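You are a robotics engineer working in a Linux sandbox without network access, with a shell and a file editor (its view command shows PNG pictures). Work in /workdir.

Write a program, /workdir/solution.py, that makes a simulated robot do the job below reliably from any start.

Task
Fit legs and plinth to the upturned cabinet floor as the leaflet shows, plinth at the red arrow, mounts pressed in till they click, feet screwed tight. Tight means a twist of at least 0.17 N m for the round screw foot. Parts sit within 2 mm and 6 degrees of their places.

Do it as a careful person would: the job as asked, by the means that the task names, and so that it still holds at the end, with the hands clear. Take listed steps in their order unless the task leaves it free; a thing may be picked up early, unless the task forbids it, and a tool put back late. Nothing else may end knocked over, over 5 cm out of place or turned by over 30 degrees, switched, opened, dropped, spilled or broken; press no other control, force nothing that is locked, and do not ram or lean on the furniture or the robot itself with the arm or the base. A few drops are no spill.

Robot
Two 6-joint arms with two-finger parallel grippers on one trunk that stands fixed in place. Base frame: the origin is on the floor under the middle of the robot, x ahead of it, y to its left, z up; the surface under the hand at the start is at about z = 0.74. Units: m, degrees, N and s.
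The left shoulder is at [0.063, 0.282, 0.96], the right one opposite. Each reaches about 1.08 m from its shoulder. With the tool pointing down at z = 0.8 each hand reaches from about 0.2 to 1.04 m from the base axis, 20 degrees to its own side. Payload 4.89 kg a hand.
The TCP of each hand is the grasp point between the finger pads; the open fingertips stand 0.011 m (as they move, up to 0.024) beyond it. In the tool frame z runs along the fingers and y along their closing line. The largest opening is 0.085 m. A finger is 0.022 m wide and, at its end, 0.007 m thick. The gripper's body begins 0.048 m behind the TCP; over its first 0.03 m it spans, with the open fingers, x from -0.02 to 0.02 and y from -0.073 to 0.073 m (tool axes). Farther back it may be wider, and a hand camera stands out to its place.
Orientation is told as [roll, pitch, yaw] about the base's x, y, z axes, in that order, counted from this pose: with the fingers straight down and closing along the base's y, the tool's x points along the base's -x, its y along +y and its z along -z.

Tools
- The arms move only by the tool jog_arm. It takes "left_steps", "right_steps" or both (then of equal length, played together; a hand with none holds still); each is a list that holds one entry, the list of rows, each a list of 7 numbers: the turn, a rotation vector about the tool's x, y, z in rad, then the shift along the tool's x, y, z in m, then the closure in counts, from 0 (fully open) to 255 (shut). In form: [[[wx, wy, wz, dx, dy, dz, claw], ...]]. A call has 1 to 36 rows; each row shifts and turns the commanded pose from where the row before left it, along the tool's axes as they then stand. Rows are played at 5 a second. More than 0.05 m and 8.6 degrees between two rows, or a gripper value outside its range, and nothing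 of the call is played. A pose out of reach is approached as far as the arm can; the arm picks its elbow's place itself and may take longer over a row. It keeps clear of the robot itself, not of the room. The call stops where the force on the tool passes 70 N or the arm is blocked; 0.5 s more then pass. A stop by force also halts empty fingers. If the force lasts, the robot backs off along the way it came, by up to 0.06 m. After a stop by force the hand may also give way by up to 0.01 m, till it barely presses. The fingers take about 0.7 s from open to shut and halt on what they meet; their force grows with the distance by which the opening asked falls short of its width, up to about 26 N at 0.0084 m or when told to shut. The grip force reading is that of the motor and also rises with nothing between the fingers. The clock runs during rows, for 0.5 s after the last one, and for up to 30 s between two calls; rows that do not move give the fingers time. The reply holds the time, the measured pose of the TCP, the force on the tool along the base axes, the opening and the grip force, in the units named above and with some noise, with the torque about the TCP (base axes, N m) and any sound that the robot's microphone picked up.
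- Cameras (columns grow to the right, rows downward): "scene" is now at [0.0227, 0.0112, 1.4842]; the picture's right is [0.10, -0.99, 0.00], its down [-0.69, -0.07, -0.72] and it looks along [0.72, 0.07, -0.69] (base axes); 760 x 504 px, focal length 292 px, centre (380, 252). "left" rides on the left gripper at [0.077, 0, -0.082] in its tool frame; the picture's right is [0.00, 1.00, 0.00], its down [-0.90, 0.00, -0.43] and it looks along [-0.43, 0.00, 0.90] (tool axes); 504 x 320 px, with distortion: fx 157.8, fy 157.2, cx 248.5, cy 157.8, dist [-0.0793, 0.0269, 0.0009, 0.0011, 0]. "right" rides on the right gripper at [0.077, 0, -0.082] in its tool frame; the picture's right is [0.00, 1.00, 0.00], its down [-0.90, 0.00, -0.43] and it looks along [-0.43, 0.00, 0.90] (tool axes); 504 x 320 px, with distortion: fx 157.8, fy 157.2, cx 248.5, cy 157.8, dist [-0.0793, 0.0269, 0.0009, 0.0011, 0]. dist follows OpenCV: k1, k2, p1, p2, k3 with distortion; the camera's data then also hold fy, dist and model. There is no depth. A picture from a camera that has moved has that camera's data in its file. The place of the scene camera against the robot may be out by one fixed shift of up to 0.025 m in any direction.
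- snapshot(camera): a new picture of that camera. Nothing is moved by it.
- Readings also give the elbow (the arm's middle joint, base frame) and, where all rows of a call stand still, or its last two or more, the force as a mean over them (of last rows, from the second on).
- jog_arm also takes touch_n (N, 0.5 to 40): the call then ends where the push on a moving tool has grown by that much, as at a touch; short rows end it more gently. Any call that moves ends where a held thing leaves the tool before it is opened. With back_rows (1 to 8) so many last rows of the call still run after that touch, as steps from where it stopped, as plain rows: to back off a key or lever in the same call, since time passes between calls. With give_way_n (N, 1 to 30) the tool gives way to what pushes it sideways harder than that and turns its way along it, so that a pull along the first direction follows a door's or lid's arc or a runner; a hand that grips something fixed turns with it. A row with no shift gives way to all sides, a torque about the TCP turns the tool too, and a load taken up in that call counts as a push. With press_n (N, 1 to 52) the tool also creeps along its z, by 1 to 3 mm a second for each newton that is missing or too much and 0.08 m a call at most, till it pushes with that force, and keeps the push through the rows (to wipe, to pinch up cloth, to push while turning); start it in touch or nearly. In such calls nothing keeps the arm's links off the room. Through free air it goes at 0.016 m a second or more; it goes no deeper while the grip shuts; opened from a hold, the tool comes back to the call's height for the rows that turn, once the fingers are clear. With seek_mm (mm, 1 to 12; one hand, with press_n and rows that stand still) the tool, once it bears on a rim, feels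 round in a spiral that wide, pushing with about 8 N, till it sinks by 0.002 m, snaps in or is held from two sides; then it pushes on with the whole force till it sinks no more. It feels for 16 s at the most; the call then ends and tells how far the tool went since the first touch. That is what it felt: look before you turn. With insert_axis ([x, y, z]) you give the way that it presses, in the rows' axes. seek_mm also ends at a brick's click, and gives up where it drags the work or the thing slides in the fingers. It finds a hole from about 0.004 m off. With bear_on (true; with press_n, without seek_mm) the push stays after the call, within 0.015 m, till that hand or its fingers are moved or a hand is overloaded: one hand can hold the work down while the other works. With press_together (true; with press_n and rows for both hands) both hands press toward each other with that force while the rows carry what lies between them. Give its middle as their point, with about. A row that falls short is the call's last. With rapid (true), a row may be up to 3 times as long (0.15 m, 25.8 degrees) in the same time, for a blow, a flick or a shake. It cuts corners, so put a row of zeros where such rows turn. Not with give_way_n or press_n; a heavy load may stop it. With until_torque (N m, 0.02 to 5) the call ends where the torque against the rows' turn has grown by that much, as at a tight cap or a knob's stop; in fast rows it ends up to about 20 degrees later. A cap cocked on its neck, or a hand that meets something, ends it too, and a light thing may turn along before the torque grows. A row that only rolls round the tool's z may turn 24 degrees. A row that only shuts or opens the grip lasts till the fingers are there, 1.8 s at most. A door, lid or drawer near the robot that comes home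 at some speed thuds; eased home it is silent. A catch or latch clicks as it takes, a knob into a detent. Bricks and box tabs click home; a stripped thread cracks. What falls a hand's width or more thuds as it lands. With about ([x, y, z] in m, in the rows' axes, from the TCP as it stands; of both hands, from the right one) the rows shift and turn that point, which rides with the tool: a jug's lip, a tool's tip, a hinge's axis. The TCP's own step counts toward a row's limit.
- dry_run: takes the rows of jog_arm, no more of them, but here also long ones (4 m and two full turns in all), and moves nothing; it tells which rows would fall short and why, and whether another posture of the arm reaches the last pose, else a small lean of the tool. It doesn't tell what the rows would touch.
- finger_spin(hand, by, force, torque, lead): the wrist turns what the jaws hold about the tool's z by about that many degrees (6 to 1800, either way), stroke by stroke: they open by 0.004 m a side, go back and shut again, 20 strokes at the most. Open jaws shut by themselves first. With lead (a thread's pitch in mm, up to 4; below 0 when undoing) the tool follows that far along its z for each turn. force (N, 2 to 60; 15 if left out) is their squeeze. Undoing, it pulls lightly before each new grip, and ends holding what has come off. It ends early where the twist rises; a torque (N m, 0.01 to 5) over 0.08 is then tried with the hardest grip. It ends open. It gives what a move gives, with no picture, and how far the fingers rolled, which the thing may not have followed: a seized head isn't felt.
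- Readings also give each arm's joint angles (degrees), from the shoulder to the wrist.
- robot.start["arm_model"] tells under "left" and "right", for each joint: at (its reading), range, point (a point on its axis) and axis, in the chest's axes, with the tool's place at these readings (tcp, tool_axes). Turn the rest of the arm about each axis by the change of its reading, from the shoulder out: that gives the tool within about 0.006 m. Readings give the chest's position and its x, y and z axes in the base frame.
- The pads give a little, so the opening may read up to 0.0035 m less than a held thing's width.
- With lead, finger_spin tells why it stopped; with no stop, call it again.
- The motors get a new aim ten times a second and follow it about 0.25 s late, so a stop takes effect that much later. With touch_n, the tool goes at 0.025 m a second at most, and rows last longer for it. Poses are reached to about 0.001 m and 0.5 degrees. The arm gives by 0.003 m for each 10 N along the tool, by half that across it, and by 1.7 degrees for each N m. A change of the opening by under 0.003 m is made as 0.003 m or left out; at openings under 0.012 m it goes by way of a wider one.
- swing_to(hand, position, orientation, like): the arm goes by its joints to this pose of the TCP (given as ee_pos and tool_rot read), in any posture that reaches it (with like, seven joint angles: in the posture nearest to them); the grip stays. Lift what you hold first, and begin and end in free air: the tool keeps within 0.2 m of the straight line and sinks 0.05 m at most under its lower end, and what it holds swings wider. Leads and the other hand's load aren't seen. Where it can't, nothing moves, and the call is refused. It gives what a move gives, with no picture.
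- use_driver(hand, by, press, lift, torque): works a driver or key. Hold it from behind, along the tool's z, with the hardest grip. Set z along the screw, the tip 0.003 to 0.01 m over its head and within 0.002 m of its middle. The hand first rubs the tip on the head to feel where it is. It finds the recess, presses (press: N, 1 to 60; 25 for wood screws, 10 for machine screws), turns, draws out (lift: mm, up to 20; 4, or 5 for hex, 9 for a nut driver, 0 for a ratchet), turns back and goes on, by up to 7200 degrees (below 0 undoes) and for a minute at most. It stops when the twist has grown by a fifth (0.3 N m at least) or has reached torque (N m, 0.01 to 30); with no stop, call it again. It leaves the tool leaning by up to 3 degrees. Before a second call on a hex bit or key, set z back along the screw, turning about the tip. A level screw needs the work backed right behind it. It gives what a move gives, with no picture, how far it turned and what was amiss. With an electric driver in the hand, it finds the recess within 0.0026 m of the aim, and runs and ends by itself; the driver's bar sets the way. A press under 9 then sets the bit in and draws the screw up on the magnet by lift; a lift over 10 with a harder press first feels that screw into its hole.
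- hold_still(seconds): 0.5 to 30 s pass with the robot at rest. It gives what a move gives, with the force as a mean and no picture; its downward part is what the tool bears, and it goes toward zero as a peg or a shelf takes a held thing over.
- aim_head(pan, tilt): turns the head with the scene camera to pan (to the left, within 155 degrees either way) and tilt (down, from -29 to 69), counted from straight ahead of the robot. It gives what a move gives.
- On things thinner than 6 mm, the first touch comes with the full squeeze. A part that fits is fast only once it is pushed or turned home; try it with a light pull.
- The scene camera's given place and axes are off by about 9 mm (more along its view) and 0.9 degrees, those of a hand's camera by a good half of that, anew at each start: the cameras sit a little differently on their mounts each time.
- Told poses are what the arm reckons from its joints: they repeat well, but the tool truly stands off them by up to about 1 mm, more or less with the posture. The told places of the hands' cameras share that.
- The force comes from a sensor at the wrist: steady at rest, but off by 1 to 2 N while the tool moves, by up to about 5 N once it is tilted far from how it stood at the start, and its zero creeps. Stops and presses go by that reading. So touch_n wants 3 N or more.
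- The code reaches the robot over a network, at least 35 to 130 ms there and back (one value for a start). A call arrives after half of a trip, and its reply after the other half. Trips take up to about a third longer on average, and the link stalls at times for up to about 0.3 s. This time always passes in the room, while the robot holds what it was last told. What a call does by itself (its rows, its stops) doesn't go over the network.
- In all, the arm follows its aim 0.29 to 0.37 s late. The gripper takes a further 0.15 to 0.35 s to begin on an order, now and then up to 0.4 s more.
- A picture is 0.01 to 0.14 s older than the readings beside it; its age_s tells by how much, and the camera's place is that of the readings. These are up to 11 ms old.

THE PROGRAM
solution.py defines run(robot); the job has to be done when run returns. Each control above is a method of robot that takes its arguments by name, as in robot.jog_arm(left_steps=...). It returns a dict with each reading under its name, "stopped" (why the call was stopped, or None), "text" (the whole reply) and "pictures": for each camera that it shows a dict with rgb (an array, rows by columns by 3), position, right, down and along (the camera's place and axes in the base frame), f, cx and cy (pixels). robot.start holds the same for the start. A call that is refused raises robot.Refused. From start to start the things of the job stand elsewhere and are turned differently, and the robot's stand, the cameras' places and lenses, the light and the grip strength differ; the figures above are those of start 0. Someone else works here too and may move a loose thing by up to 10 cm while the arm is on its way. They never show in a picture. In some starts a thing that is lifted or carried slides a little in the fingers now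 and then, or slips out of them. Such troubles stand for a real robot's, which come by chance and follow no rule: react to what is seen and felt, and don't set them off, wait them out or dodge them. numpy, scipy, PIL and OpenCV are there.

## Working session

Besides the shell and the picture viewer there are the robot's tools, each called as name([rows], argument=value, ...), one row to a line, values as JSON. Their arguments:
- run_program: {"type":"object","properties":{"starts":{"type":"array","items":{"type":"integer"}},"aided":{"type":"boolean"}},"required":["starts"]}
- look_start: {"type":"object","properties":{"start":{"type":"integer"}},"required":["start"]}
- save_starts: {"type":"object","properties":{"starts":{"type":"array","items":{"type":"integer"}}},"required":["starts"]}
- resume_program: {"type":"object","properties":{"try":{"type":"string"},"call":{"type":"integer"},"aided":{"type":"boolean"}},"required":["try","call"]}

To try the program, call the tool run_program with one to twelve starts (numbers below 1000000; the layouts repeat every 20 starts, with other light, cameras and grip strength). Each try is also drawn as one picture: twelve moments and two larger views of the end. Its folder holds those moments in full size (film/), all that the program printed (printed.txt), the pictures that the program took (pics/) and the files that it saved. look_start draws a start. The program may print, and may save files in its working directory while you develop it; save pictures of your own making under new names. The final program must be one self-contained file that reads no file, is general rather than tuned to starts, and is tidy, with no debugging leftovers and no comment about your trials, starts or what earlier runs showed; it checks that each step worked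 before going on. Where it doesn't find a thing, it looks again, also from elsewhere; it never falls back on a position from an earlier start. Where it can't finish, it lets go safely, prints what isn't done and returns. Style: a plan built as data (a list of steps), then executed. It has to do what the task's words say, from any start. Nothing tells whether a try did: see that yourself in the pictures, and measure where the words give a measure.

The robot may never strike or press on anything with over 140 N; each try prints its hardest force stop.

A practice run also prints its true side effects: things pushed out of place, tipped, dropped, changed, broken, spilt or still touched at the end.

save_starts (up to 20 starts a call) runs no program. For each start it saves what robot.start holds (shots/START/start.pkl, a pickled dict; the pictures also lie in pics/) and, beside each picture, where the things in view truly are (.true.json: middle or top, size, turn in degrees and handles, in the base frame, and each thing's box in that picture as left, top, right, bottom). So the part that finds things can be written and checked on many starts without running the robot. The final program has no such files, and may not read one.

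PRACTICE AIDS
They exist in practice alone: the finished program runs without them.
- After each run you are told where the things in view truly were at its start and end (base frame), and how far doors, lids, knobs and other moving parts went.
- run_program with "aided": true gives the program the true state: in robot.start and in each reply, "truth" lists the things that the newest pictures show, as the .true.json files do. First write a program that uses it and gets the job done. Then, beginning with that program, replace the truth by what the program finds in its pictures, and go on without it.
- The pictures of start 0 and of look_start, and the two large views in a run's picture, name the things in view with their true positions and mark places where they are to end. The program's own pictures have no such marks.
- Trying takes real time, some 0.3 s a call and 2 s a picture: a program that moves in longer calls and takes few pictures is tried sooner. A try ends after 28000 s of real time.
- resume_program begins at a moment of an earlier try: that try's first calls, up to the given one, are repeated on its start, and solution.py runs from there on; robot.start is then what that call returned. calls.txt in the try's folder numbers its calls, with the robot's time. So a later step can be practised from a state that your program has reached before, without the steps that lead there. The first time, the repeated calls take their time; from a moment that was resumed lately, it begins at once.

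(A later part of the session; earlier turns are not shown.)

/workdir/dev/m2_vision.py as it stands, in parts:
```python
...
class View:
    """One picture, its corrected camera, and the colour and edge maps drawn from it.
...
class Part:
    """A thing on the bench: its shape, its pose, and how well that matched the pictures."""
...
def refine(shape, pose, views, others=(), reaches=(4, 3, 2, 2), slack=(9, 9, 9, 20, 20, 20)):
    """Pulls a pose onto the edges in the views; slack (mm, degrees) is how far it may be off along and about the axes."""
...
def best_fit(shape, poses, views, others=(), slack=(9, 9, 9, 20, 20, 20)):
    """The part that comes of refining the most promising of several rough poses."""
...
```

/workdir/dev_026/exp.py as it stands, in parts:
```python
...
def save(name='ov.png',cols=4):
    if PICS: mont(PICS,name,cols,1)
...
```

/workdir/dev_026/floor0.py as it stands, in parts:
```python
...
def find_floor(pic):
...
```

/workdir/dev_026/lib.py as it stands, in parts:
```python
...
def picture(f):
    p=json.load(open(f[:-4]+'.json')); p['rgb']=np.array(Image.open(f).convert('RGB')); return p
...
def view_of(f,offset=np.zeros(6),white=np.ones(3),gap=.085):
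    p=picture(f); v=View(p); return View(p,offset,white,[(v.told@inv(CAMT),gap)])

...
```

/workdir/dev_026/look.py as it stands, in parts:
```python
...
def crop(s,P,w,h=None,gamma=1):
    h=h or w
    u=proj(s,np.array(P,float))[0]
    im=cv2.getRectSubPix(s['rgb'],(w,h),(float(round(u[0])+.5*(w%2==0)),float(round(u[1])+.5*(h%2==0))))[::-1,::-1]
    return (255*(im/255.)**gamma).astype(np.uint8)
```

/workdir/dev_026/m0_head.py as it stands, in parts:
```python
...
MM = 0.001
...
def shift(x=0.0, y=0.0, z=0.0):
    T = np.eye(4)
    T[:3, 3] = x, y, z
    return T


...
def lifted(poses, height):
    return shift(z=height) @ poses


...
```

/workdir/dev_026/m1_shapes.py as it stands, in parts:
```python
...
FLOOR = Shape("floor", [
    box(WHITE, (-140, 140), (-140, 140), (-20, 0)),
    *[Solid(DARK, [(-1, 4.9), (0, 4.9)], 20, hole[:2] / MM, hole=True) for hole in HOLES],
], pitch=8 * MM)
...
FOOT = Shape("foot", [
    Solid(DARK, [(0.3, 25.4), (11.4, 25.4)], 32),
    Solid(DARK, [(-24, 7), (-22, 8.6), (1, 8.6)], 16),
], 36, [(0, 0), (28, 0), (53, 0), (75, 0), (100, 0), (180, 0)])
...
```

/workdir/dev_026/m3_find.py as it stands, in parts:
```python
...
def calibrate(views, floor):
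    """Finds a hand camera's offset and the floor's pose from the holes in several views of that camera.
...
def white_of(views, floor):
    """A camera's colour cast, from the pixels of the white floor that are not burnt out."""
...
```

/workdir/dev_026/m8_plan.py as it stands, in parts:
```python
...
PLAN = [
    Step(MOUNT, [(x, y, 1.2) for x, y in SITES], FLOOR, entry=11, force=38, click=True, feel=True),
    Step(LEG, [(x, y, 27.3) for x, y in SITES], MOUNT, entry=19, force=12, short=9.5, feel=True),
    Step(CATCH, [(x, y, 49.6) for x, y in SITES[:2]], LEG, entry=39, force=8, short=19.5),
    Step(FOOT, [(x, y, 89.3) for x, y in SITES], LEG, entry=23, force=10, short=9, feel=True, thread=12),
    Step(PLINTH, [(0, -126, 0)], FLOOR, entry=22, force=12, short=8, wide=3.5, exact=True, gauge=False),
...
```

```bash
cd /workdir; cat dev/m7_job.py dev/m8_plan.py
```

```text
# --------------------------------------------------------------------- job

FLOOR_LOOKS = [(0, -25), (-60, -15), (-100, 0), (-20, 10), (55, 0)]
SIDE_LOOKS = [(-0.1, 0.26, 0, 5), (-0.03, 0.26, 35, -25), (0.14, 0.31, 0, -5),
              (0.14, 0.45, -25, -12), (-0.06, 0.44, -35, -25), (-0.1, 0.42, 0, 10)]
HOVER = 0.05
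FINE = (3, 2, 2, 1.5, 1)
NUDGES = [(0, 0), (0, 1), (0, -1), (2.3, 0), (-2.3, 0), (0, 2.2), (0, -2.2)]
WEIGHTS = {PLINTH: 3.2, VENT: 1.0}
PASSING_COST = 3.5
THREAD_PITCH = 2 * MM
TWIST = 0.3

# The part that was last let go on its seat, with the tool's pose at that time (in the floor's frame) and the width held.
Placed = collections.namedtuple("Placed", "arm part seat tool width")


class Job:
    """The skills that the plan is made of."""

    def __init__(self, robot, plan):
        self.robot, self.plan = robot, plan
        self.arms = [Arm(robot, side) for side in ("left", "right")]
        self.bench = self.placed = None
        self.doubts, self.mistakes = [], []
        self.rng, self.setbacks = np.random.default_rng(0), 0

    # ---- finding things

    def sight_floor(self):
        """The floor's rough pose, from the head camera."""
        for pan in (None, 0, 25, -25):
            if pan is not None:
                for arm in self.arms:
                    arm.line(lifted(arm.aim, max(1.05 - arm.aim[2, 3], 0)), touch_n=9)
                    arm.line(shift(0.45, 0.5 * arm.sign, 1.05) @ DOWN)
                self.robot.aim_head(pan=pan, tilt=45)
            score, floor = find_floor(View(self.robot.snapshot(camera="scene")["pictures"]["scene"]))
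            if score > 0.75:
                return floor
        raise Trouble("the cabinet floor is not to be seen")

    def floor_views(self, arm, spin=0):
        self.bench.engage(arm)
        return [view for yaw, pitch in FLOOR_LOOKS
                for view in self.bench.look_at(arm, self.bench.floor.pose[:3, 3], yaw + spin, pitch, 0.24)]

    def side_views(self, arm, spin=0):
        return [view for x, y, yaw, pitch in SIDE_LOOKS
                for view in self.bench.look_at(arm, self.bench.floor.pose[:3, 3] + (x, y * arm.sign, 0), yaw + spin, pitch, 0.29)]

    def take_stock(self):
        """Finds the floor, calibrates the hand cameras on its holes, and finds the trays, the leaflet and the parts."""
        bench = self.bench = Bench(self.arms, self.sight_floor())
        views = {}
        for arm in self.arms:
            shots = self.floor_views(arm, 15 * self.setbacks)
            arm.offset, floor, count = calibrate(shots, bench.floor.pose)
            if count < 16:
                raise Trouble("the floor's holes are not to be seen")
            if not views or apart(floor, bench.floor.pose)[0] > 8 * MM:
                bench.move_floor(placed(floor, np.r_[floor[:2, 3], FLOOR_Z]))
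            arm.white, arm.bias = white_of(shots, floor), arm.bias + (floor - bench.floor.pose)[:3, 3]
            views[arm] = [View(v.picture, arm.offset, arm.white, v.hands, shift(*-arm.bias)) for v in shots]
            views[arm] += self.side_views(arm)
        x, y = bench.floor.pose[:2, 3]
        bench.boards = [find_board(LEAFLET, sum(views.values(), []), shift(x + 0.22, y, TABLE_Z), 0.12)]
        for arm in self.arms:
            trays = [find_board(t, views[arm], shift(x, y + 0.31 * arm.sign, TABLE_Z + 9 * MM), 0.09) for t in TRAYS]
            bench.boards.append(max(trays, key=lambda t: t.score))
        self.update([(views[arm], (x + 0.02, y + 0.32 * arm.sign), (0.35, 0.34)) for arm in self.arms])

    def held(self):
        return [Part(arm.part.shape, arm.pose @ arm.grip) for arm in self.arms if arm.part]

    def missing(self):
        """The shapes of the parts that the plan needs and that are not accounted for."""
        have = [p.shape for p in (*self.bench.loose, *self.bench.fitted, *self.held())]
        return [step.shape for step in self.plan for _ in step.seats[have.count(step.shape):]]

    def update(self, regions):
        """Brings the loose parts up to date in regions given as (views, centre, reach)."""
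        bench = self.bench
        for (views, centre, reach), part in itertools.product(regions, list(bench.loose)):
            near = best_views(views, part.middle, 4)
            if part in bench.loose and len(near) > 1 and (np.abs(part.middle[:2] - centre) < reach).all():
                if best_fit(part.shape, [part.pose], near, bench.things(part)).score < 0.7 * min(part.score, 0.45):
                    bench.loose.remove(part)
        doubtful = [p for p in bench.loose if p.merit < SURE or p.tries.total() > 2]
        bench.loose = [p for p in bench.loose if p not in doubtful]
        for thorough in (True,) if len(self.missing()) < 6 else (False, True):
            wanted, known = self.missing(), bench.things()
            candidates = [p for region in regions for p in likely_parts(wanted, *region, known, thorough)]
            for part, mistake in itertools.product(candidates, self.mistakes):
                if part.shape is mistake.shape and norm(part.middle - mistake.middle) < 0.025:
                    part.score *= 0.8
            bench.loose += sift(doubtful + candidates, wanted, known)

    def search(self, point):
        """Looks over the surroundings of a point for parts that have moved."""
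        arm = self.arms[0] if point[1] > 0 else self.arms[1]
        self.bench.engage(arm)
        arm.fingers(OPEN)
        views = [view for yaw, pitch in ((-60, -20), (0, -28), (0, 5), (60, -20))
                 for view in self.bench.look_at(arm, np.r_[point[:2], FLOOR_Z], yaw, pitch, 0.27)]
        self.update([(views, point[:2], (0.2, 0.2))])

    def survey(self):
        """Looks over the whole bench again, from new sides."""
        regions, spin = [], self.rng.uniform(-30, 30)
        for arm in self.arms:
            arm.fingers(OPEN)
            regions.append((self.floor_views(arm, spin) + self.side_views(arm, spin),
                            self.bench.floor.pose[:2, 3] + (0.02, 0.32 * arm.sign), (0.38, 0.36)))
        self.update(regions)

    def follow_floor(self, views, rough):
        """Brings the floor's pose up to date from views that show it near a rough pose; returns whether they do."""
        others = self.bench.fitted + self.held()
        seen = refine(FLOOR, rough, views, others, (5, 4, 3, 2, 1.5, 1), (4, 4, 0.1, 0.05, 0.05, 1.5))
        if match(FLOOR, seen, views, others) < 0.36:
            return False
        self.bench.move_floor(shift(*seen[:2, 3], FLOOR_Z) @ turn("z", heading(seen)))
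        return True

    def close_views(self, arm, part, yaws):
        """Up to two views of a part from close by."""
        self.bench.engage(arm)
        views = []
        for yaw in yaws:
            if len(views) < 2:
                views += self.bench.look_at(arm, part.middle, yaw, -18, 0.16 + 0.7 * part.shape.radius)
        return views

    def inspect(self, arm, part):
        """Measures a loose part from close by; returns the views."""
        bench, shape = self.bench, part.shape
        views = self.close_views(arm, part, np.add((-45, 45, 0, 90, -90), self.rng.uniform(-25, 25) * bool(self.setbacks)))
        if views:
            others = bench.things(part)
            poses = twins(shape, part.pose) + ([] if shape in LONG else guesses(shape, part.middle, views, others))
            seen = second_thought(best_fit(shape, poses, views, others), views, others)
            seen = levelled(seen, views, others) if shape is FOOT else seen
            if seen.score > 0.6 * min(part.score, 0.5):
                part.pose, part.score = seen.pose, seen.score
                return views
        bench.loose.remove(part)
        self.mistakes.append(part)
        raise Trouble(f"the {shape.name} is not where it seemed to be")

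    def gauge(self, arm):
        """Measures how the part sits in the fingers, with the other hand's camera and the hand's own."""
        bench, watcher, shape, error = self.bench, self.bench.other(arm), arm.part.shape, np.zeros(3)
        bench.engage(arm)
        for shows, post in itertools.islice(lookouts(bench, arm, watcher), self.setbacks, self.setbacks + 6):
            shows = min(shows, shows[::-1], key=lambda poses: apart(arm.aim, poses[0])[1])
            if bench.route(arm, shows[0]):
                bench.travel(arm, shows[0])
                if bench.route(watcher, post):
                    break
        else:
            raise Trouble(f"there is no room to look at the {shape.name} in the fingers")
        watcher.fingers(OPEN)
        bench.travel(watcher, post)
        views = [arm.look(arm), watcher.look(arm, error)]
        for quarter in (shows[1:7], shows[7:]):
            arm.play(quarter, rapid=True)
            views.append(watcher.look(arm, error))
        bench.park(watcher)
        slack = (6, 1, 6, 0.1, 12, 8) if shape in LONG else (6, 2, 6, 4, 12, 8)
        seen = best_fit(shape, [arm.grip, *slips(shape, arm.grip, views[1::2])], views, (), slack)
        if seen.score < 0.15:
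            raise Trouble(f"the {shape.name} cannot be made out in the fingers")
        arm.grip = seen.pose

    # ---- taking hold

    def seat_pose(self, seat):
        return self.bench.floor.pose @ shift(*np.multiply(seat, MM))

    def places(self, arm, part, step, seat):
        """The options for bringing a part to its seat: by the grasp that the arm has on it, or else by every grasp."""
        grasps = GRASPS[step.shape]
        tools, widths = (inv(arm.grip)[None], np.array([arm.gap])) if arm.part is part else (grasps.tools, grasps.widths)
        return place_options(self.bench, arm, part, self.seat_pose(seat), step.entry * MM + HOVER, tools, widths)

    def choose(self, step, seats):
        """Pairs the loose parts with the open seats; returns the easiest pair and the arm that fetches its part.

        A part that lies on the floor goes first, as it may be in the way of the others.
        """
        bench, own = self.bench, GRASPS[step.shape].costs
        parts = [p for p in bench.loose if p.shape is step.shape]
        parts = [p for p in parts if bench.floor.distance(p.middle) < p.shape.radius][:1 if self.setbacks < 4 else 0] or parts
        picks = [[pick_options(bench, arm, part).costs + own for arm in self.arms] for part in parts]
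        places = [[self.places(arm, parts[0], step, seat).costs for arm in self.arms] for seat in seats]
        costs = np.array([[[min((pick[k] + place[k]).min(),
                                pick[k].min() + min((place[1 - k] + own).min(), 30) + PASSING_COST, 99.0)
                            for k in (0, 1)] for place in places] for pick in picks])
        costs += self.jitter(costs.shape)
        costs += [[[0.5 * abs(p.middle[1] - arm.aim[1, 3] / 2 - 0.15 * arm.sign) + 20 * max(-p.middle[1] * arm.sign - 0.15, 0)
                    + 2 * p.tries[arm] for arm in self.arms]] for p in parts]
        i, j = min(zip(*linear_sum_assignment(costs.min(2))), key=lambda pair: costs[pair].min())
        return parts[i], seats[j], self.arms[costs[i, j].argmin()]

    def best_grasp(self, arm, part, step, seat):
        """Which grasp to take a loose part by, the tool's pose for it and the opening."""
        grasps, other = GRASPS[part.shape], self.bench.other(arm)
        picks = pick_options(self.bench, arm, part)
        costs = picks.costs + grasps.costs + self.jitter(len(grasps.costs))
        if np.isinf(costs).all():
            raise Trouble(f"the {part.shape.name} cannot be got at")
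        direct, onward = costs + self.places(arm, part, step, seat).costs, self.places(other, part, step, seat).costs
        best = direct.argmin() if np.isfinite(direct).any() else costs.argmin()
        if direct.min() > costs.min() + (onward + grasps.costs).min() + PASSING_COST:
            found = passing(self.bench, part.shape, arm, list(zip(grasps.tools, grasps.widths)), costs, other, onward)
            best = found[0] if found else best
        return best, picks.tools[best], picks.gaps[best]

    def take(self, arm, tool, width, leeway=LEEWAY):
        """From the standoff, goes in to the tool pose and shuts the fingers on that width, or else backs out."""
        opening, arm.width = arm.gap, width
        arm.trim(backed(tool, STANDOFF))
        if arm.push(tool[:3, 2] * STANDOFF, 7) < 3 * MM:
            arm.fingers(0)
            if -LEEWAY < arm.gap - width < leeway:
                return
            arm.fingers(opening)
        self.bench.misses.append(tool)
        arm.line(backed(tool, STANDOFF))
        raise Trouble("the fingers did not get round the part")

    def fetch(self, step, seats):
        """Picks up a part for one of the seats; returns the arm that holds it and that seat."""
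        bench, shape = self.bench, step.shape
        if not any(p.shape is shape for p in bench.loose):
            self.survey()
            if not any(p.shape is shape for p in bench.loose):
                raise Trouble(f"no {shape.name} is to be found")
        part, seat, arm = self.choose(step, seats)
        part.tries[arm] += 1
        self.doubts = [part.middle]
        arm.fingers(OPEN)
        views = self.inspect(arm, part)
        grasp, tool, gap = self.best_grasp(arm, part, step, seat)
        bench.travel(arm, backed(tool, STANDOFF))
        view, others, unladen = arm.look(), bench.things(part), arm.force[2]
        seen = refine(shape, part.pose, [*views, view], others, FINE, (3, 3, 3, 1, 1, 4))
        if match(shape, seen, [view], others) < 0.4 * min(part.score, 0.5):
            raise Trouble(f"the {shape.name} is no longer where it was")
        tool, part.pose = seen @ inv(part.pose) @ tool, seen
        arm.fingers(gap)
        held, width = inv(GRASPS[shape].tools[grasp]), GRASPS[shape].widths[grasp]
        self.take(arm, tool, width, 0.015 if self.setbacks > 2 else LEEWAY)
        bench.loose.remove(part)
        arm.part, arm.grip = part, min(shape.alike(held), key=lambda grip: apart(arm.pose @ grip, seen)[1])
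        if (aside := bench.sidestep(part)).any():
            arm.push(aside, 8)
        arm.push(UP * 0.04, 15)
        arm.settle()
        if unladen - arm.force[2] > WEIGHTS.get(shape, 0.4) + 1.8:
            arm.line(tool, 5 * MM, touch_n=15)
            bench.loose.append(part)
            self.let_go(arm, gap)
            raise Trouble(f"the {shape.name} is caught in something")
        self.doubts = []
        return arm, seat

    def hand_over(self, giver, take_costs):
        """Passes the part to the other hand; returns whether there was a way to."""
        bench, part = self.bench, giver.part
        taker, grasps = bench.other(giver), GRASPS[part.shape]
        if not (found := passing(bench, part.shape, giver, [(inv(giver.grip), giver.gap)], [0], taker, take_costs)):
            return False
        grasp, width = grasps.tools[found[1]], grasps.widths[found[1]]
        bench.travel(giver, found[2] @ inv(giver.grip))
        taker.fingers(width + SPARE)
        bench.travel(taker, backed(giver.pose @ giver.grip @ grasp, STANDOFF))
< truncated lines 280-370 >
...5, insert_axis=list(map(float, -UP @ arm.aim[:3, :3])))
                if (0 if step.feel else 4 * MM) < depth() < way + 4.5 * MM and not home(2 * MM):
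                    lower(step.force)
            if home(step.short * MM):
                return
            entered = depth() > way / 2
            arm.push(UP * (depth() + 15 * MM), 14)
            if entered:
                break
        self.doubts.append(target[:3, 3])
        raise Trouble(f"the {step.shape.name} does not go in")

    def place(self, step, seats):
        """Brings a part onto one of the seats and lets go of it.

        A part that slips out right over its seat may have dropped into it, and is checked like one that was let go.
        """
        arm = next((a for a in self.arms if a.part), None)
        if arm:
            seat = min(seats, key=lambda s: self.places(arm, arm.part, step, s).costs[0])
        else:
            arm, seat = self.fetch(step, seats)
        try:
            arm, goal = self.carry(arm, step, seat)
            goal, target = self.sight_seat(arm, step, goal)
            if arm.askew:
                raise Trouble(f"the {step.shape.name} has shifted in the fingers")
            self.insert(arm, step, target)
        except Trouble:
            goal = self.seat_pose(seat)
            arm = next((a for a in self.arms if a.lost_at is not None and norm(a.lost_at[:2] - goal[:2, 3]) < 0.03), None)
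            if not arm or step.click or step.exact:
                raise
            self.doubts, arm.lost_at = [arm.lost_at], None
        self.bench.fitted.append(Part(step.shape, lifted(goal, step.thread * MM)))
        self.placed = Placed(arm, self.bench.fitted[-1], seat, inv(self.bench.floor.pose) @ arm.pose, arm.gap)
        self.let_go(arm)

    def confirm(self, step, arm, part, seat):
        """Checks that a part sits on its seat or on the thread above it; one that does not counts as loose again."""
        bench, home = self.bench, placed(part.pose, self.seat_pose(seat)[:3, 3])
        poses = [lifted(home, height * MM) for height in range(0, step.thread + 1, 4)]
        for again in (False, True):
            views = self.close_views(arm, part, (-45, 45, 0, 90, -90)) if again else [arm.look()]
            seen = best_fit(part.shape, poses, views, bench.things(part), (2, 2, 3, 2, 2, 3))
            nearest = lifted(home, np.clip((seen.pose - home)[2, 3], 0, step.thread * MM))
            distance, degrees = apart(seen.pose, nearest)
            if seen.score > (0.2 if again else 0.3) and distance < 3.5 * MM and degrees < 5:
                part.pose = nearest if apart(part.pose, nearest)[0] > 3 * MM else part.pose
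                return
        bench.fitted.remove(part)
        bench.loose.append(Part(part.shape, seen.pose, 0.35))
        self.placed = None
        raise Trouble(f"the {part.shape.name} does not sit right")

    def true_up(self):
        """Measures the plinth against the floor, and shifts it onto its seat by the part that was fitted last."""
        bench, arm = self.bench, self.placed.arm
        plinth = next(p for p in bench.fitted if p.shape is PLINTH)
        for attempt in range(4):
            arm.fingers(OPEN)
            views = self.floor_views(arm)
            if not (views and self.follow_floor(views, bench.floor.pose)):
                raise Trouble("the floor is no longer where it was")
            seen = best_fit(PLINTH, [plinth.pose], views, bench.things(plinth), (3, 3, 0.2, 1.5, 0.1, 1))
            error = max(apart(seen.pose, plinth.pose)[0], norm(seen.middle - plinth.middle))
            if error < 0.9 * MM or attempt == 3:
                break
            tool = bench.floor.pose @ self.placed.tool
            goal = plinth.pose @ inv(seen.pose) @ tool
            arm.fingers(self.placed.width + SPARE)
            bench.travel(arm, backed(tool, STANDOFF))
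            self.take(arm, tool, self.placed.width)
            arm.line(goal, MM)
            self.placed = self.placed._replace(tool=inv(bench.floor.pose) @ goal)
            self.let_go(arm)
        if error > 2 * MM:
            print(f"the plinth stays {error / MM:.1f} mm off its place")

    def stroke(self, arm, at, span, free):
        """Turns the gripped foot by span degrees, slowly after the first free ones, or till it bears the full twist.

        at gives the tool's pose for an angle. Returns how far it turned.
        """
        turned = 0.0
        while turned < span:
            pace, end = (arm.turning_pace(), min(span, free)) if turned < free else (3, span)
            angles = np.linspace(turned, end, int((end - turned) / pace) + 2)[1:]
            stopped = arm.play([lifted(at(a), -min(a / 20, 1) * MM) for a in angles], until_torque=0.16, rapid=pace > 8)
            turned = (heading(at(0) @ inv(arm.pose)) + 10) % 360 - 10 if stopped else end
            if stopped and "torque" not in stopped:
                raise Trouble(f"the foot is blocked: {stopped}")
            give = -UP * MM
            for _ in range(14 if stopped else 0):
                arm.settle()
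                if arm.twist(self.placed.part.middle) > TWIST:
                    return turned
                turned, give = turned + 1.5, give + (arm.force - np.clip(arm.force, -3, 3)) * 0.1 * MM
                arm.play([shift(*give) @ at(turned)])
        return turned

    def screw(self, step, foot, seat):
        """Screws a foot down its thread, stroke by stroke, till it is tight."""
        def height():
            return (foot.pose - self.seat_pose(seat))[2, 3]

        def at(degrees, sinking=1):
            sunk = min(THREAD_PITCH * degrees / 360 * sinking, height())
            return lifted(foot.pose, -sunk) @ turn("z", -degrees) @ grasp

        bench, grasps, home = self.bench, GRASPS[FOOT], lifted(foot.pose, -height())
        options = [place_options(bench, arm, foot, home, step.thread * MM, grasps.tools, grasps.widths) for arm in self.arms]
        costs = np.array([o.costs + grasps.costs + norm(arm.pose[:3, 3] - foot.middle) for arm, o in zip(self.arms, options)])
        k, best = np.unravel_index((costs + self.jitter(costs.shape)).argmin(), costs.shape)
        if np.isinf(costs[k, best]):
            raise Trouble("the foot cannot be got at")
        arm, grasp, gap = self.arms[k], inv(home) @ options[k].tools[best], options[k].gaps[best]
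        ring = np.array(FOOT.alike(home)) @ grasp
        span = strokes(arm, ring, bench.effort(arm, ring, gap, step.thread * MM, foot))[0]
        bench.engage(arm)
        arm.fingers(gap)
        bench.travel(arm, backed(home @ grasp, STANDOFF))
        self.follow_floor([arm.look()], bench.floor.pose)
        self.take(arm, at(0), grasps.widths[best])
        try:
            while not arm.askew and height() > -5 * MM:
                turned = self.stroke(arm, at, span, 360 * height() / THREAD_PITCH - 110)
                foot.pose, held = lifted(foot.pose, -THREAD_PITCH * turned / 360), arm.twist(foot.middle)
                arm.fingers(gap)
                if turned < span or held - arm.twist(foot.middle) > 0.75 * TWIST:
                    arm.settle()
                    if held - arm.twist(foot.middle) > 0.75 * TWIST and height() < 2.5 * MM:
                        foot.pose = lifted(foot.pose, -height())
                        return
                    break
                self.listen()
                arm.play([at(a, 0) for a in np.linspace(turned, 0, int(turned / arm.turning_pace()) + 2)[1:]], rapid=True)
                arm.fingers(0)
            raise Trouble("the foot does not come tight")
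        finally:
            self.let_go(arm, gap)

    def sprung(self):
        """Whether a mount was heard to spring out, and not to click in again."""
        return any("pop" in arm.heard.split("snap")[-1] for arm in self.arms)

    def listen(self):
        if self.sprung():
            raise Trouble("a mount has sprung out")

    def fit(self, step, seats):
        """Fits one part of a step; returns the seat that it filled."""
        if not self.placed:
            self.place(step, seats)
        arm, part, seat = self.placed[:3]
        if not step.click:
            self.confirm(step, arm, part, seat)
        if step.exact:
            self.true_up()
        if step.thread:
            self.screw(step, part, seat)
        self.listen()
        self.placed = None
        return seat

    # ---- setbacks

    def jitter(self, shape):
        """Random costs that grow with the setbacks, so that another way gets its turn."""
        return self.rng.uniform(0, 0.4 * self.setbacks, shape)

    def press_mounts(self):
        """Presses down on what stands on each site, the latest first, till the mount that sprang out clicks in again."""
        bench, arms = self.bench, [arm for arm in self.arms if not arm.part]
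        sites = sorted((p for p in bench.fitted if p.shape is MOUNT), key=lambda p: norm(p.middle - bench.fitted[-1].middle))
        for mount in sites:
            top = max((p for p in bench.fitted if norm((p.pose - mount.pose)[:2, 3]) < 5 * MM), key=lambda p: p.bounds[1][2])
            gap, spot = 0.026 if top is mount else 0.01, shift(*mount.pose[:2, 3], top.bounds[1][2] + 0.02)
            tools = np.array([spot @ turn("z", yaw) @ turn("y", -lean) @ DOWN @ shift(z=-fingertip(gap))
                              for yaw in (-30, 0, 30) for lean in range(0, 45, 5)])
            costs = np.array([bench.effort(arm, lifted(tools, -0.025), gap, 0.025, top) if top is not mount else
                              bench.effort(arm, tools, gap) for arm in arms])
            k, best = np.unravel_index(costs.argmin(), costs.shape)
            if np.isfinite(costs[k, best]):
                arm, clicks = arms[k], arms[k].heard.count("snap")
                bench.engage(arm)
                arm.fingers(gap)
                bench.travel(arm, tools[best])
                arm.push(-UP * 0.05, self.plan[0].force, 1.4 * MM)
                arm.line(tools[best])
                if arm.heard.count("snap") > clicks:
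                    break
        for arm in self.arms:
            arm.heard = ""

    def recover(self):
        """Gets the hands clear after a setback, looks for what has moved or was dropped, and presses a sprung mount in."""
        bench = self.bench
        for arm in self.arms:
            arm.settle()
            if arm.lost_at is not None:
                self.doubts, arm.lost_at = [*self.doubts, arm.lost_at], None
            if arm.pose[2, 3] < SAFE_Z + 0.03:
                arm.push(UP * 0.03, 15)
        holder = next((arm for arm in self.arms if arm.part), None)
        arm = bench.other(holder) if holder else min(self.arms, key=lambda a: norm(a.pose[:3, 3] - bench.floor.middle))
        arm.fingers(OPEN)
        views = self.floor_views(arm, self.rng.uniform(-20, 20))
        if views and not self.follow_floor(views, bench.floor.pose):
            self.follow_floor(views, find_board(FLOOR, views, bench.floor.pose, 0.12).pose)
        if holder and self.setbacks % 3 == 0:
            self.put_down(holder)
        if self.doubts and not self.held():
            before = list(bench.loose)
            while self.doubts:
                point = self.doubts.pop()
                self.doubts = [p for p in self.doubts if norm((p - point)[:2]) > 0.08]
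                self.search(point)
            if self.missing() or self.setbacks % 4 == 0 or any(p.merit < SURE and p not in before for p in bench.loose):
                self.survey()
        if self.sprung():
            self.press_mounts()

    def persist(self, action, *arguments):
        """Carries an action out, recovering from setbacks a number of times."""
        for self.setbacks in range(14):
            try:
                if self.setbacks and self.bench:
                    self.recover()
                return action(*arguments)
            except (Trouble, ValueError, self.robot.Refused) as trouble:
                print(f"setback: {trouble}")
        raise Trouble("too many setbacks")

    def review(self):
        """Takes a last look, and names the fitted parts that are not to be seen on their seats."""
        bench, arm = self.bench, self.arms[self.setbacks % 2]
        arm.fingers(OPEN)
        views = self.floor_views(arm)
        for part in bench.fitted:
            if match(part.shape, part.pose, views, bench.things(part)) < 0.1:
                print(f"a {part.shape.name} is no longer to be seen on its seat")

    def stand_back(self):
        """Lays down whatever is still held and takes the hands clear."""
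        for arm in self.arms:
            if arm.part:
                self.put_down(arm)
        for arm in self.arms:
            self.bench.park(arm)


# -------------------------------------------------------------------- plan

# A step fits parts of one shape to seats (mm, in the floor's frame). The part meets its host entry mm above the
# seat and is pushed down with force N. It is let go once it clicks, or else once it is at most short mm from home.
# It may have pegs to feel for their holes with, have to be screwed down the last thread mm, have to pass the catches
# wide mm farther out, or have play to be taken out (exact). Parts that fit closely are gauged in the fingers first.
Step = collections.namedtuple("Step", "shape seats host entry force click short feel thread wide exact gauge",
                              defaults=(False, 0, False, 0, 0, False, True))

PLAN = [
    Step(MOUNT, [(x, y, 1.2) for x, y in SITES], FLOOR, entry=11, force=38, click=True, feel=True),
    Step(LEG, [(x, y, 27.3) for x, y in SITES], MOUNT, entry=19, force=12, short=9.5, feel=True),
    Step(CATCH, [(x, y, 49.6) for x, y in SITES[:2]], LEG, entry=39, force=8, short=19.5),
    Step(FOOT, [(x, y, 89.3) for x, y in SITES], LEG, entry=23, force=10, short=9, feel=True, thread=12),
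    Step(PLINTH, [(0, -126, 0)], FLOOR, entry=22, force=12, short=8, wide=3.5, exact=True, gauge=False),
    Step(VENT, [(0, -126, 54)], PLINTH, entry=53, force=12, short=8, exact=True),
]

# How far (mm and degrees) a host may stand off its place.
SLACK = {FLOOR: (2, 2, 0.1, 0.05, 0.05, 0.5), MOUNT: (1.5, 1.5, 0.2, 0.2, 0.2, 1.5), LEG: (1.5, 1.5, 0.2, 1, 1, 2),
         PLINTH: (2, 2, 0.2, 0.5, 0.5, 0.5)}


def run(robot):
    job, todo = Job(robot, PLAN), [(step, list(step.seats)) for step in PLAN]
    try:
        job.persist(job.take_stock)
        for step, seats in todo:
            while seats:
                seats.remove(job.persist(job.fit, step, seats))
                print(f"{step.shape.name} fitted")
        job.persist(job.review)
    except Trouble as trouble:
        print(f"stopped: {trouble}; not fitted:", ", ".join(f"{len(seats)} x {step.shape.name}" for step, seats in todo if seats))
    if job.bench:
        try:
            job.persist(job.stand_back)
        except Trouble:
            print("the hands could not be taken clear")
```

View /workdir/runs/026_start319/film.png

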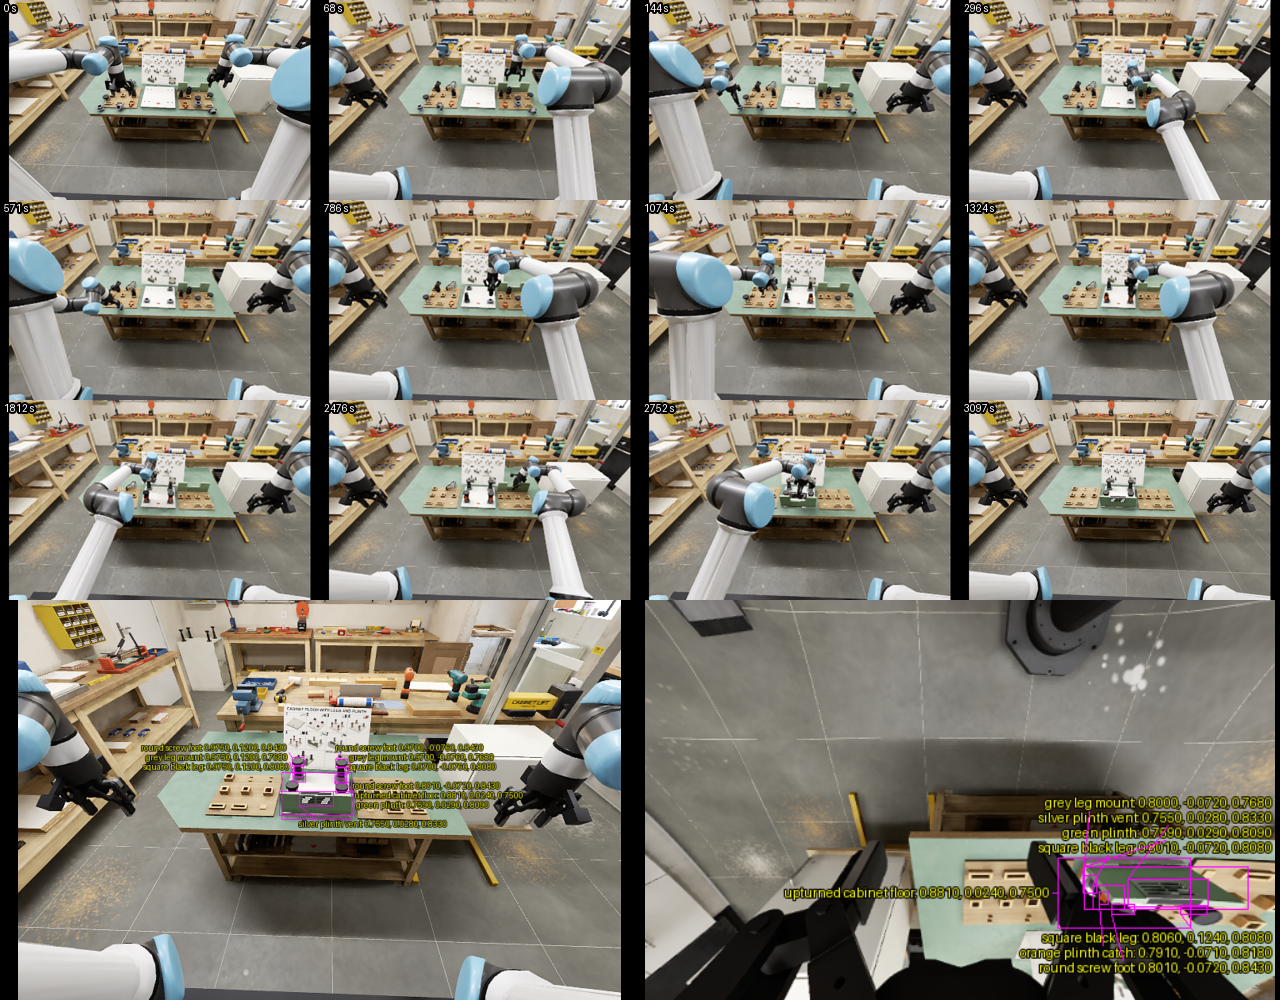

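```bash
cd /workdir; d=runs/026_start319; ls $d/pics/*.png | sed 's/.*\///' | sort -n | tail -8
```

```text
1855_left.png
1858_left.png
1861_left.png
1865_left.png
1868_left.png
1871_left.png
1874_left.png
1877_left.png
```

```bash
cd /workdir; cat dev/lib.py; cat dev/py; sed -n 275,375p dev/m7_job.py; cat runs/026_start319/pics/1877_left.json
```

```text
import glob, pickle, sys, time
sys.path.insert(0,'/workdir/dev')
from mont import mont
for _f in sorted(glob.glob('/workdir/dev/m[0-9]_*.py')):
    exec(compile(open(_f).read(), _f, 'exec'), globals())
def overlay(view, parts, others=None, sc=3, box=None, gamma=.8, col=(255,0,255)):
    im=view.picture['rgb']
    if box is None: box=(0,0,im.shape[1],im.shape[0])
    x0,y0,w,h=box
    im=cv2.warpAffine(im,np.array([[sc,0,-x0*sc],[0,sc,-y0*sc]],float),(int(w*sc),int(h*sc)),flags=cv2.INTER_CUBIC)
    im=(255*(im/255.)**gamma).astype(np.uint8)
    for p in parts:
        e,o,_=visible(p.shape,p.pose,view,[q for q in (parts if others is None else others) if q is not p])
        for q in (view.project(apply(p.pose,p.shape.points[e]))-(x0,y0))*sc:
            cv2.circle(im,(int(round(q[0])),int(round(q[1]))),1 if sc>2.5 else 0,col,-1)
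    return im[::-1,::-1].copy() if view.hands else im
def closeup(view, part, w=90, sc=4, others=(), h=None, **k):
    h=h or w
    c=np.round(view.project(part.middle))
    return overlay(view,[part],others,sc,(c[0]-w/2,c[1]-h/2,w,h),**k)
def pp(T): return '%s %s'%(np.round(T[:3,3]*1e3,1),np.round(Rotation.from_matrix(T[:3,:3]).as_euler('xyz',degrees=True),1))

def toolT(s):
    T=np.eye(4); T[:3,:3]=s['R']; T[:3,3]=s['p']; return T

NAMES={'green plinth':PLINTH,'grey leg mount':MOUNT,'orange plinth catch':CATCH,'round screw foot':FOOT,'silver plinth vent':VENT,'square black leg':LEG}
def load(n,tags=('survey',)):
    d=pickle.load(open(f'/workdir/data/s{n}.pkl','rb')); cal=pickle.load(open('/workdir/data/cal.pkl','rb'))[n]
    V={side:[View(s,cal[side][0],cal[side][2],[(toolT(s),s['gap'])]) for s in d['shots'] if s['side']==side and s['tag'] in tags] for side in cal}
    return V,cal,[t for t in d['truth'] if t['name'] in NAMES]

import json, os
from PIL import Image
def pics(run):
    """[(call, side, picture)] of a run's hand pictures"""
    d='/workdir/runs/'+run
    calls=[int(l.split()[0]) for l in open(d+'/calls.txt') if 'snapshot' in l]
    files=sorted([f for f in glob.glob(d+'/pics/*.png') if not os.path.basename(f).startswith('000_')],key=lambda f:int(os.path.basename(f).split('_')[0]))
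    out=[]
    for c,f in zip(calls[-len(files):],files):
        out.append((c,f[:-4].split('_')[-1],f))
    return out
def picture(f):
    p=json.load(open(f[:-4]+'.json')); p['rgb']=np.array(Image.open(f).convert('RGB')); return p
CAMT=np.eye(4); _a=np.radians(25.5); CAMT[:3]=np.column_stack([(0,1,0),(-np.cos(_a),0,-np.sin(_a)),(-np.sin(_a),0,np.cos(_a)),(0.077,0,-0.082)])
def view_of(f,offset=np.zeros(6),white=np.ones(3),gap=.085):
    p=picture(f); v=View(p); return View(p,offset,white,[(v.told@inv(CAMT),gap)])

SH={s.name:s for s in (MOUNT,LEG,CATCH,FOOT,VENT,PLINTH,LEAFLET,FLOOR)}|dict(enumerate(TRAYS))|{'tray':TRAYS[0]}
def records(run):
    out=[]
    with open(f'/workdir/runs/{run}/rec.pkl','rb') as f:
        while True:
            try: out.append(pickle.load(f))
            except EOFError: return out
@functools.lru_cache(None)
def picfiles(run): return {c:f for c,s,f in pics(run)}
def rebuild(run,m,error=None):
    v=View(picture(picfiles(run)[m['call']]),np.zeros(6),m['white'],m['hands'],m['frame'],error if m['shared'] else None); v.pose=m['pose']; return v
def restore(path):
    S = pickle.load(open('/workdir/runs/'+path+'.pkl', 'rb'))
    _init, Arm.__init__ = Arm.__init__, lambda *a: None
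    job = Job(None, PLAN); Arm.__init__ = _init
    for a,d in zip(job.arms,S['arms']):
        a.lost_at=None; vars(a).update(d); a.part = d['held'] and Part(SH[d['held'][0]], np.eye(4), d['held'][1])
    b = job.bench = Bench(job.arms, S['floor']); b.boards = [Part(SH[n], p) for n, p in S['boards']]
    b.loose = [Part(SH[n], p, s) for n, p, s in S['loose']]; b.fitted = [Part(SH[n], p) for n, p in S['fitted']]
    return job
np.set_printoptions(suppress=True,linewidth=200,precision=1)
def views_between(run,J,a,b):
    out=[]
    for c,s,f in pics(run):
        if a<=c<=b and s in('left','right'):
            arm=J.arms[s=='right']; v=view_of(f); w=View(v.picture,arm.offset,arm.white,v.hands,shift(*-arm.bias)); w.side=s; w.call=c; out.append(w)
    return out
def updates(run):
    for r in records(run):
        if r['kind']=='update':
            r['known']=[Part(SH[n],p) for n,p in r['things']]
            r['load']=lambda r=r:[([rebuild(run,m) for m in ms],c,reach) for ms,c,reach in r['regions']]
            yield r
#!/bin/bash
cd /workdir/dev; OMP_NUM_THREADS=1 PYTHONPATH=/workdir/dev:$PYTHONPATH exec python3 "$@"
            return False
        grasp, width = grasps.tools[found[1]], grasps.widths[found[1]]
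        bench.travel(giver, found[2] @ inv(giver.grip))
        taker.fingers(width + SPARE)
        bench.travel(taker, backed(giver.pose @ giver.grip @ grasp, STANDOFF))
        giver.settle()
        self.take(taker, giver.pose @ giver.grip @ grasp, width)
        taker.part, taker.grip = part, inv(grasp)
        self.let_go(giver)
        return True

    def let_go(self, arm, gap=None):
        arm.fingers(gap or arm.gap + SPARE)
        arm.push(-arm.aim[:3, 2] * STANDOFF, 12)

    def put_down(self, arm):
        """Lays what the arm holds on a free spot of the bench."""
        bench, (x, y) = self.bench, self.bench.floor.pose[:2, 3]
        tools = np.array([shift(x + dx, y + dy * arm.sign, 1) @ turn("z", yaw) @ DOWN for dx, dy, yaw in
                          itertools.product(np.linspace(-0.08, 0.12, 6), np.linspace(0, 0.48, 13), (-90, -45, 0, 45, 90))])
        middles, radii = arm.balls(arm.inverse(tools)[0], arm.gap, True)
        tools[:, 2, 3] -= (middles[..., 2] - radii).min(1) - FLOOR_Z - 0.025
        q, reached = arm.inverse(tools)
        reached &= arm.inverse(lifted(tools, 0.08))[1]
        room = np.where(reached, bench.clearance(*arm.balls(q, arm.gap, True), bench.things()), -1)
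        tool = tools[(room - 0.01 * np.abs(np.abs(tools[:, 1, 3] - y) - 0.3)).argmax()]
        bench.engage(arm)
        bench.travel(arm, lifted(tool, 0.08))
        arm.push(-UP * 0.13, 5, 3 * MM)
        self.doubts.append(arm.pose[:3, 3])
        arm.fingers(arm.gap + 2 * SPARE)
        arm.line(lifted(tool, 0.08))

    # ---- fitting

    def carry(self, arm, step, seat):
        """Brings the part above its seat, through the other hand if need be; returns the arm and the part's goal.

        A part that seems to have slid on the way is gauged once more.
        """
        suspected = False
        for passes in range(4):
            if arm.askew:
                break
            if step.gauge or passes or self.setbacks:
                self.gauge(arm)
            direct, other = self.places(arm, arm.part, step, seat), self.bench.other(arm)
            if direct.costs[0] > PASSING_COST:
                onward = self.places(other, arm.part, step, seat).costs
                if direct.costs[0] > (onward + GRASPS[step.shape].costs).min() + PASSING_COST and self.hand_over(arm, onward):
                    arm = other
                    continue
            if np.isinf(direct.costs[0]):
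                break
            self.bench.travel(arm, lifted(direct.tools[0], step.entry * MM + HOVER))
            if suspected or shifted_grip(step.shape, arm.grip, arm.look(arm)) is None:
                return arm, direct.tools[0] @ arm.grip
            suspected = True
        self.put_down(arm)
        raise Trouble(f"the {step.shape.name} has to be taken another way")

    def sight_seat(self, arm, step, goal):
        """The part's goal, corrected by where the hand's camera sees the floor and the thing that takes the part."""
        bench, view, before = self.bench, arm.look(), self.bench.floor.pose
        if not self.follow_floor([view], before) and not self.setbacks:
            raise Trouble("the floor is no longer where it was")
        goal = bench.floor.pose @ inv(before) @ goal
        host = min((p for p in bench.things() if p.shape is step.host), key=lambda p: norm(p.middle - goal[:3, 3]))
        others = bench.things(host) + self.held()
        seen = refine(host.shape, host.pose, [view], others, FINE, SLACK[host.shape])
        move = seen @ inv(host.pose) if match(host.shape, seen, [view], others) > 0.25 else np.eye(4)
        entry = apply(move, goal[:3, 3] + UP * step.entry * MM / 2)
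        return goal, placed(turn("z", heading(move)) @ goal, np.r_[entry[:2], goal[2, 3]])

    def insert(self, arm, step, target):
        """Pushes the part down onto its seat; where it bears on the rim, it feels for the way in or tries beside it."""
        def depth():
            return step.entry * MM - (arm.pose @ arm.grip - target)[2, 3]

        def lower(force):
            arm.push(-UP * (way - depth() + (4 + 0.7 * force) * MM), force, 1.4 * MM)

        def home(margin):
            return arm.heard.count("snap") > clicks if step.click else way - margin < depth() < way + 4.5 * MM

        way, clicks = (step.entry - step.thread) * MM, arm.heard.count("snap")
        if step.wide:
            arm.line(shift(*target[:3, 1] * -step.wide * MM) @ arm.aim)
        for nudge in NUDGES[:1 if step.feel else None]:
            arm.trim(lifted(target, (step.entry + 5) * MM) @ shift(*np.multiply(nudge, MM)) @ inv(arm.grip))
            lower(8 if step.feel else 4)
            if step.thread and depth() < way / 2 and (grip := shifted_grip(step.shape, arm.grip, arm.look(arm))) is not None:
                arm.grip = grip
            for rim in (4 * MM, way / 2):
                if step.feel and depth() < rim and not home(0):
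                    arm.play([arm.aim] * 2, press_n=9, seek_mm=5, insert_axis=list(map(float, -UP @ arm.aim[:3, :3])))
                if (0 if step.feel else 4 * MM) < depth() < way + 4.5 * MM and not home(2 * MM):
                    lower(step.force)
            if home(step.short * MM):
                return
            entered = depth() > way / 2
{"position": [0.8429, -0.0018, 0.9954], "right": [-0.816, 0.5742, -0.0675], "down": [0.4797, 0.7376, 0.4753], "along": [0.3226, 0.3555, -0.8772], "f": 157.8, "cx": 248.5, "cy": 157.8, "fy": 157.2, "dist": [-0.0793, 0.0269, 0.0009, 0.0011, 0], "model": "radial", "age_s": 0.021}
```

```bash
cd /workdir; python3 - <<'E'
from PIL import Image
ims=[Image.open(f'runs/026_start319/pics/{n}_left.png') for n in (1865,1868,1871,1874,1877)]
W,H=ims[0].size
out=Image.new('RGB',(3*600,2*480))
for i,im in enumerate(ims):
    out.paste(im.crop((100,0,400,240)).resize((600,480),Image.LANCZOS),((i%3)*600,(i//3)*480))
out.save('/tmp/v319.png')
E
```

```text
(no output)
```

```bash
cd /workdir; cat > /tmp/a.py <<'E'
from lib import *
import sys
for run in sorted(glob.glob('/workdir/runs/026_*')):
    run=os.path.basename(run)
    fs=sorted([f for f in glob.glob(f'/workdir/runs/{run}/pics/*.png') if not os.path.basename(f).startswith('000_')],key=lambda f:int(os.path.basename(f).split('_')[0]))
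    if '323' in run: continue
    sc=[f for f in fs if 'scene' in f][0]
    score,floor=find_floor(View(picture(sc)))
    first=[view_of(f) for f in fs if 'scene' not in f][:5]
    side=os.path.basename(fs[-1]).split('_')[1][:-4]
    off,floor,count=calibrate(first,floor)
    white=white_of(first,floor)
    views=[view_of(f,off,white) for f in fs[-5:]]
    floor0=floor
    def asm(fl): return [Part(st.shape,fl@shift(*np.multiply(s,MM))) for st in PLAN for s in st.seats]
    floor=refine(FLOOR,floor,views,asm(floor),(9,7,5,4,3,2,1.5,1),(8,8,0.5,0.05,0.05,3))
    parts=asm(floor)
    out=[]
    for p in parts:
        if p.shape is FOOT:
            oth=[q for q in parts if q is not p]+[Part(FLOOR,floor)]
            seen=best_fit(FOOT,[lifted(p.pose,h*MM) for h in (0,4,8,12)],views,oth,(3,3,6,2,2,2))
            out.append('%s s%.2f'%(np.round((seen.pose-p.pose)[:3,3]*1e3,1),seen.score))
    print(run,side,count,*out,flush=True)
E
dev/py /tmp/a.py
```

```text
026_start312 left 31 [-0.6  0.   0.4] s0.38 [-0.2 -0.2 -0.1] s0.57 [-1.  -0.3  0.7] s0.46 [-0.6  0.   0.1] s0.64
026_start313 left 37 [-0.1 -0.3  0.3] s0.45 [-0.   0.1 -0.6] s0.54 [-0.2  0.2 -0. ] s0.41 [-0.2  0.  -0.8] s0.52
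026_start314 left 36 [0.4 0.2 0. ] s0.48 [-0.3 -0.2 -0.8] s0.52 [ 0.6  0.2 -0.2] s0.49 [ 0.2  0.2 -0.6] s0.48
026_start315 left 30 [ 0.5 -0.  -0. ] s0.45 [0.6 0.6 0.1] s0.48 [0.1 0.1 0. ] s0.50 [ 0.3 -0.1 -0.8] s0.49
026_start316 left 34 [ 0.2  0.2 -0.4] s0.48 [ 0.1 -0.4 -0.2] s0.45 [ 0.4 -0.1  0. ] s0.52 [ 0.4 -0.3 -0.6] s0.48
026_start317 left 31 [-0.3  0.4 -0.4] s0.44 [ 0.7 -0.3 -0.3] s0.54 [-0.7 -0.5  1.2] s0.44 [-0.3  0.2 -0. ] s0.56
026_start318 left 36 [ 0.3 -0.4 -0.1] s0.44 [ 0.1 -0.2 -0.8] s0.50 [-0.2  0.1  0.3] s0.45 [ 0.3 -0.3 -0.8] s0.49
026_start319 left 36 [ 0.  -0.3  0.2] s0.47 [ 0.6 -0.  -0.5] s0.57 [-0.3 -0.3  0.4] s0.47 [-0.2 -0.1 -0.5] s0.54
026_start320 left 37 [ 0.3  0.4 -0.2] s0.55 [ 0.2  0.  -0.1] s0.60 [-0.3 -0.1  0.4] s0.42 [-1.1  0.2 -0.5] s0.42
026_start321 left 37 [ 0.  -0.6  1.1] s0.40 [-0.1  0.2 -0.5] s0.55 [-0.2  0.   0.1] s0.50 [ 0.4 -0.1 -0.6] s0.48
026_start322 left 33 [ 1.1  0.2 -0.4] s0.48 [ 0.1 -0.2  0.3] s0.49 [-0.2  0.3  0.2] s0.60 [0.2 0.3 0.4] s0.57
```

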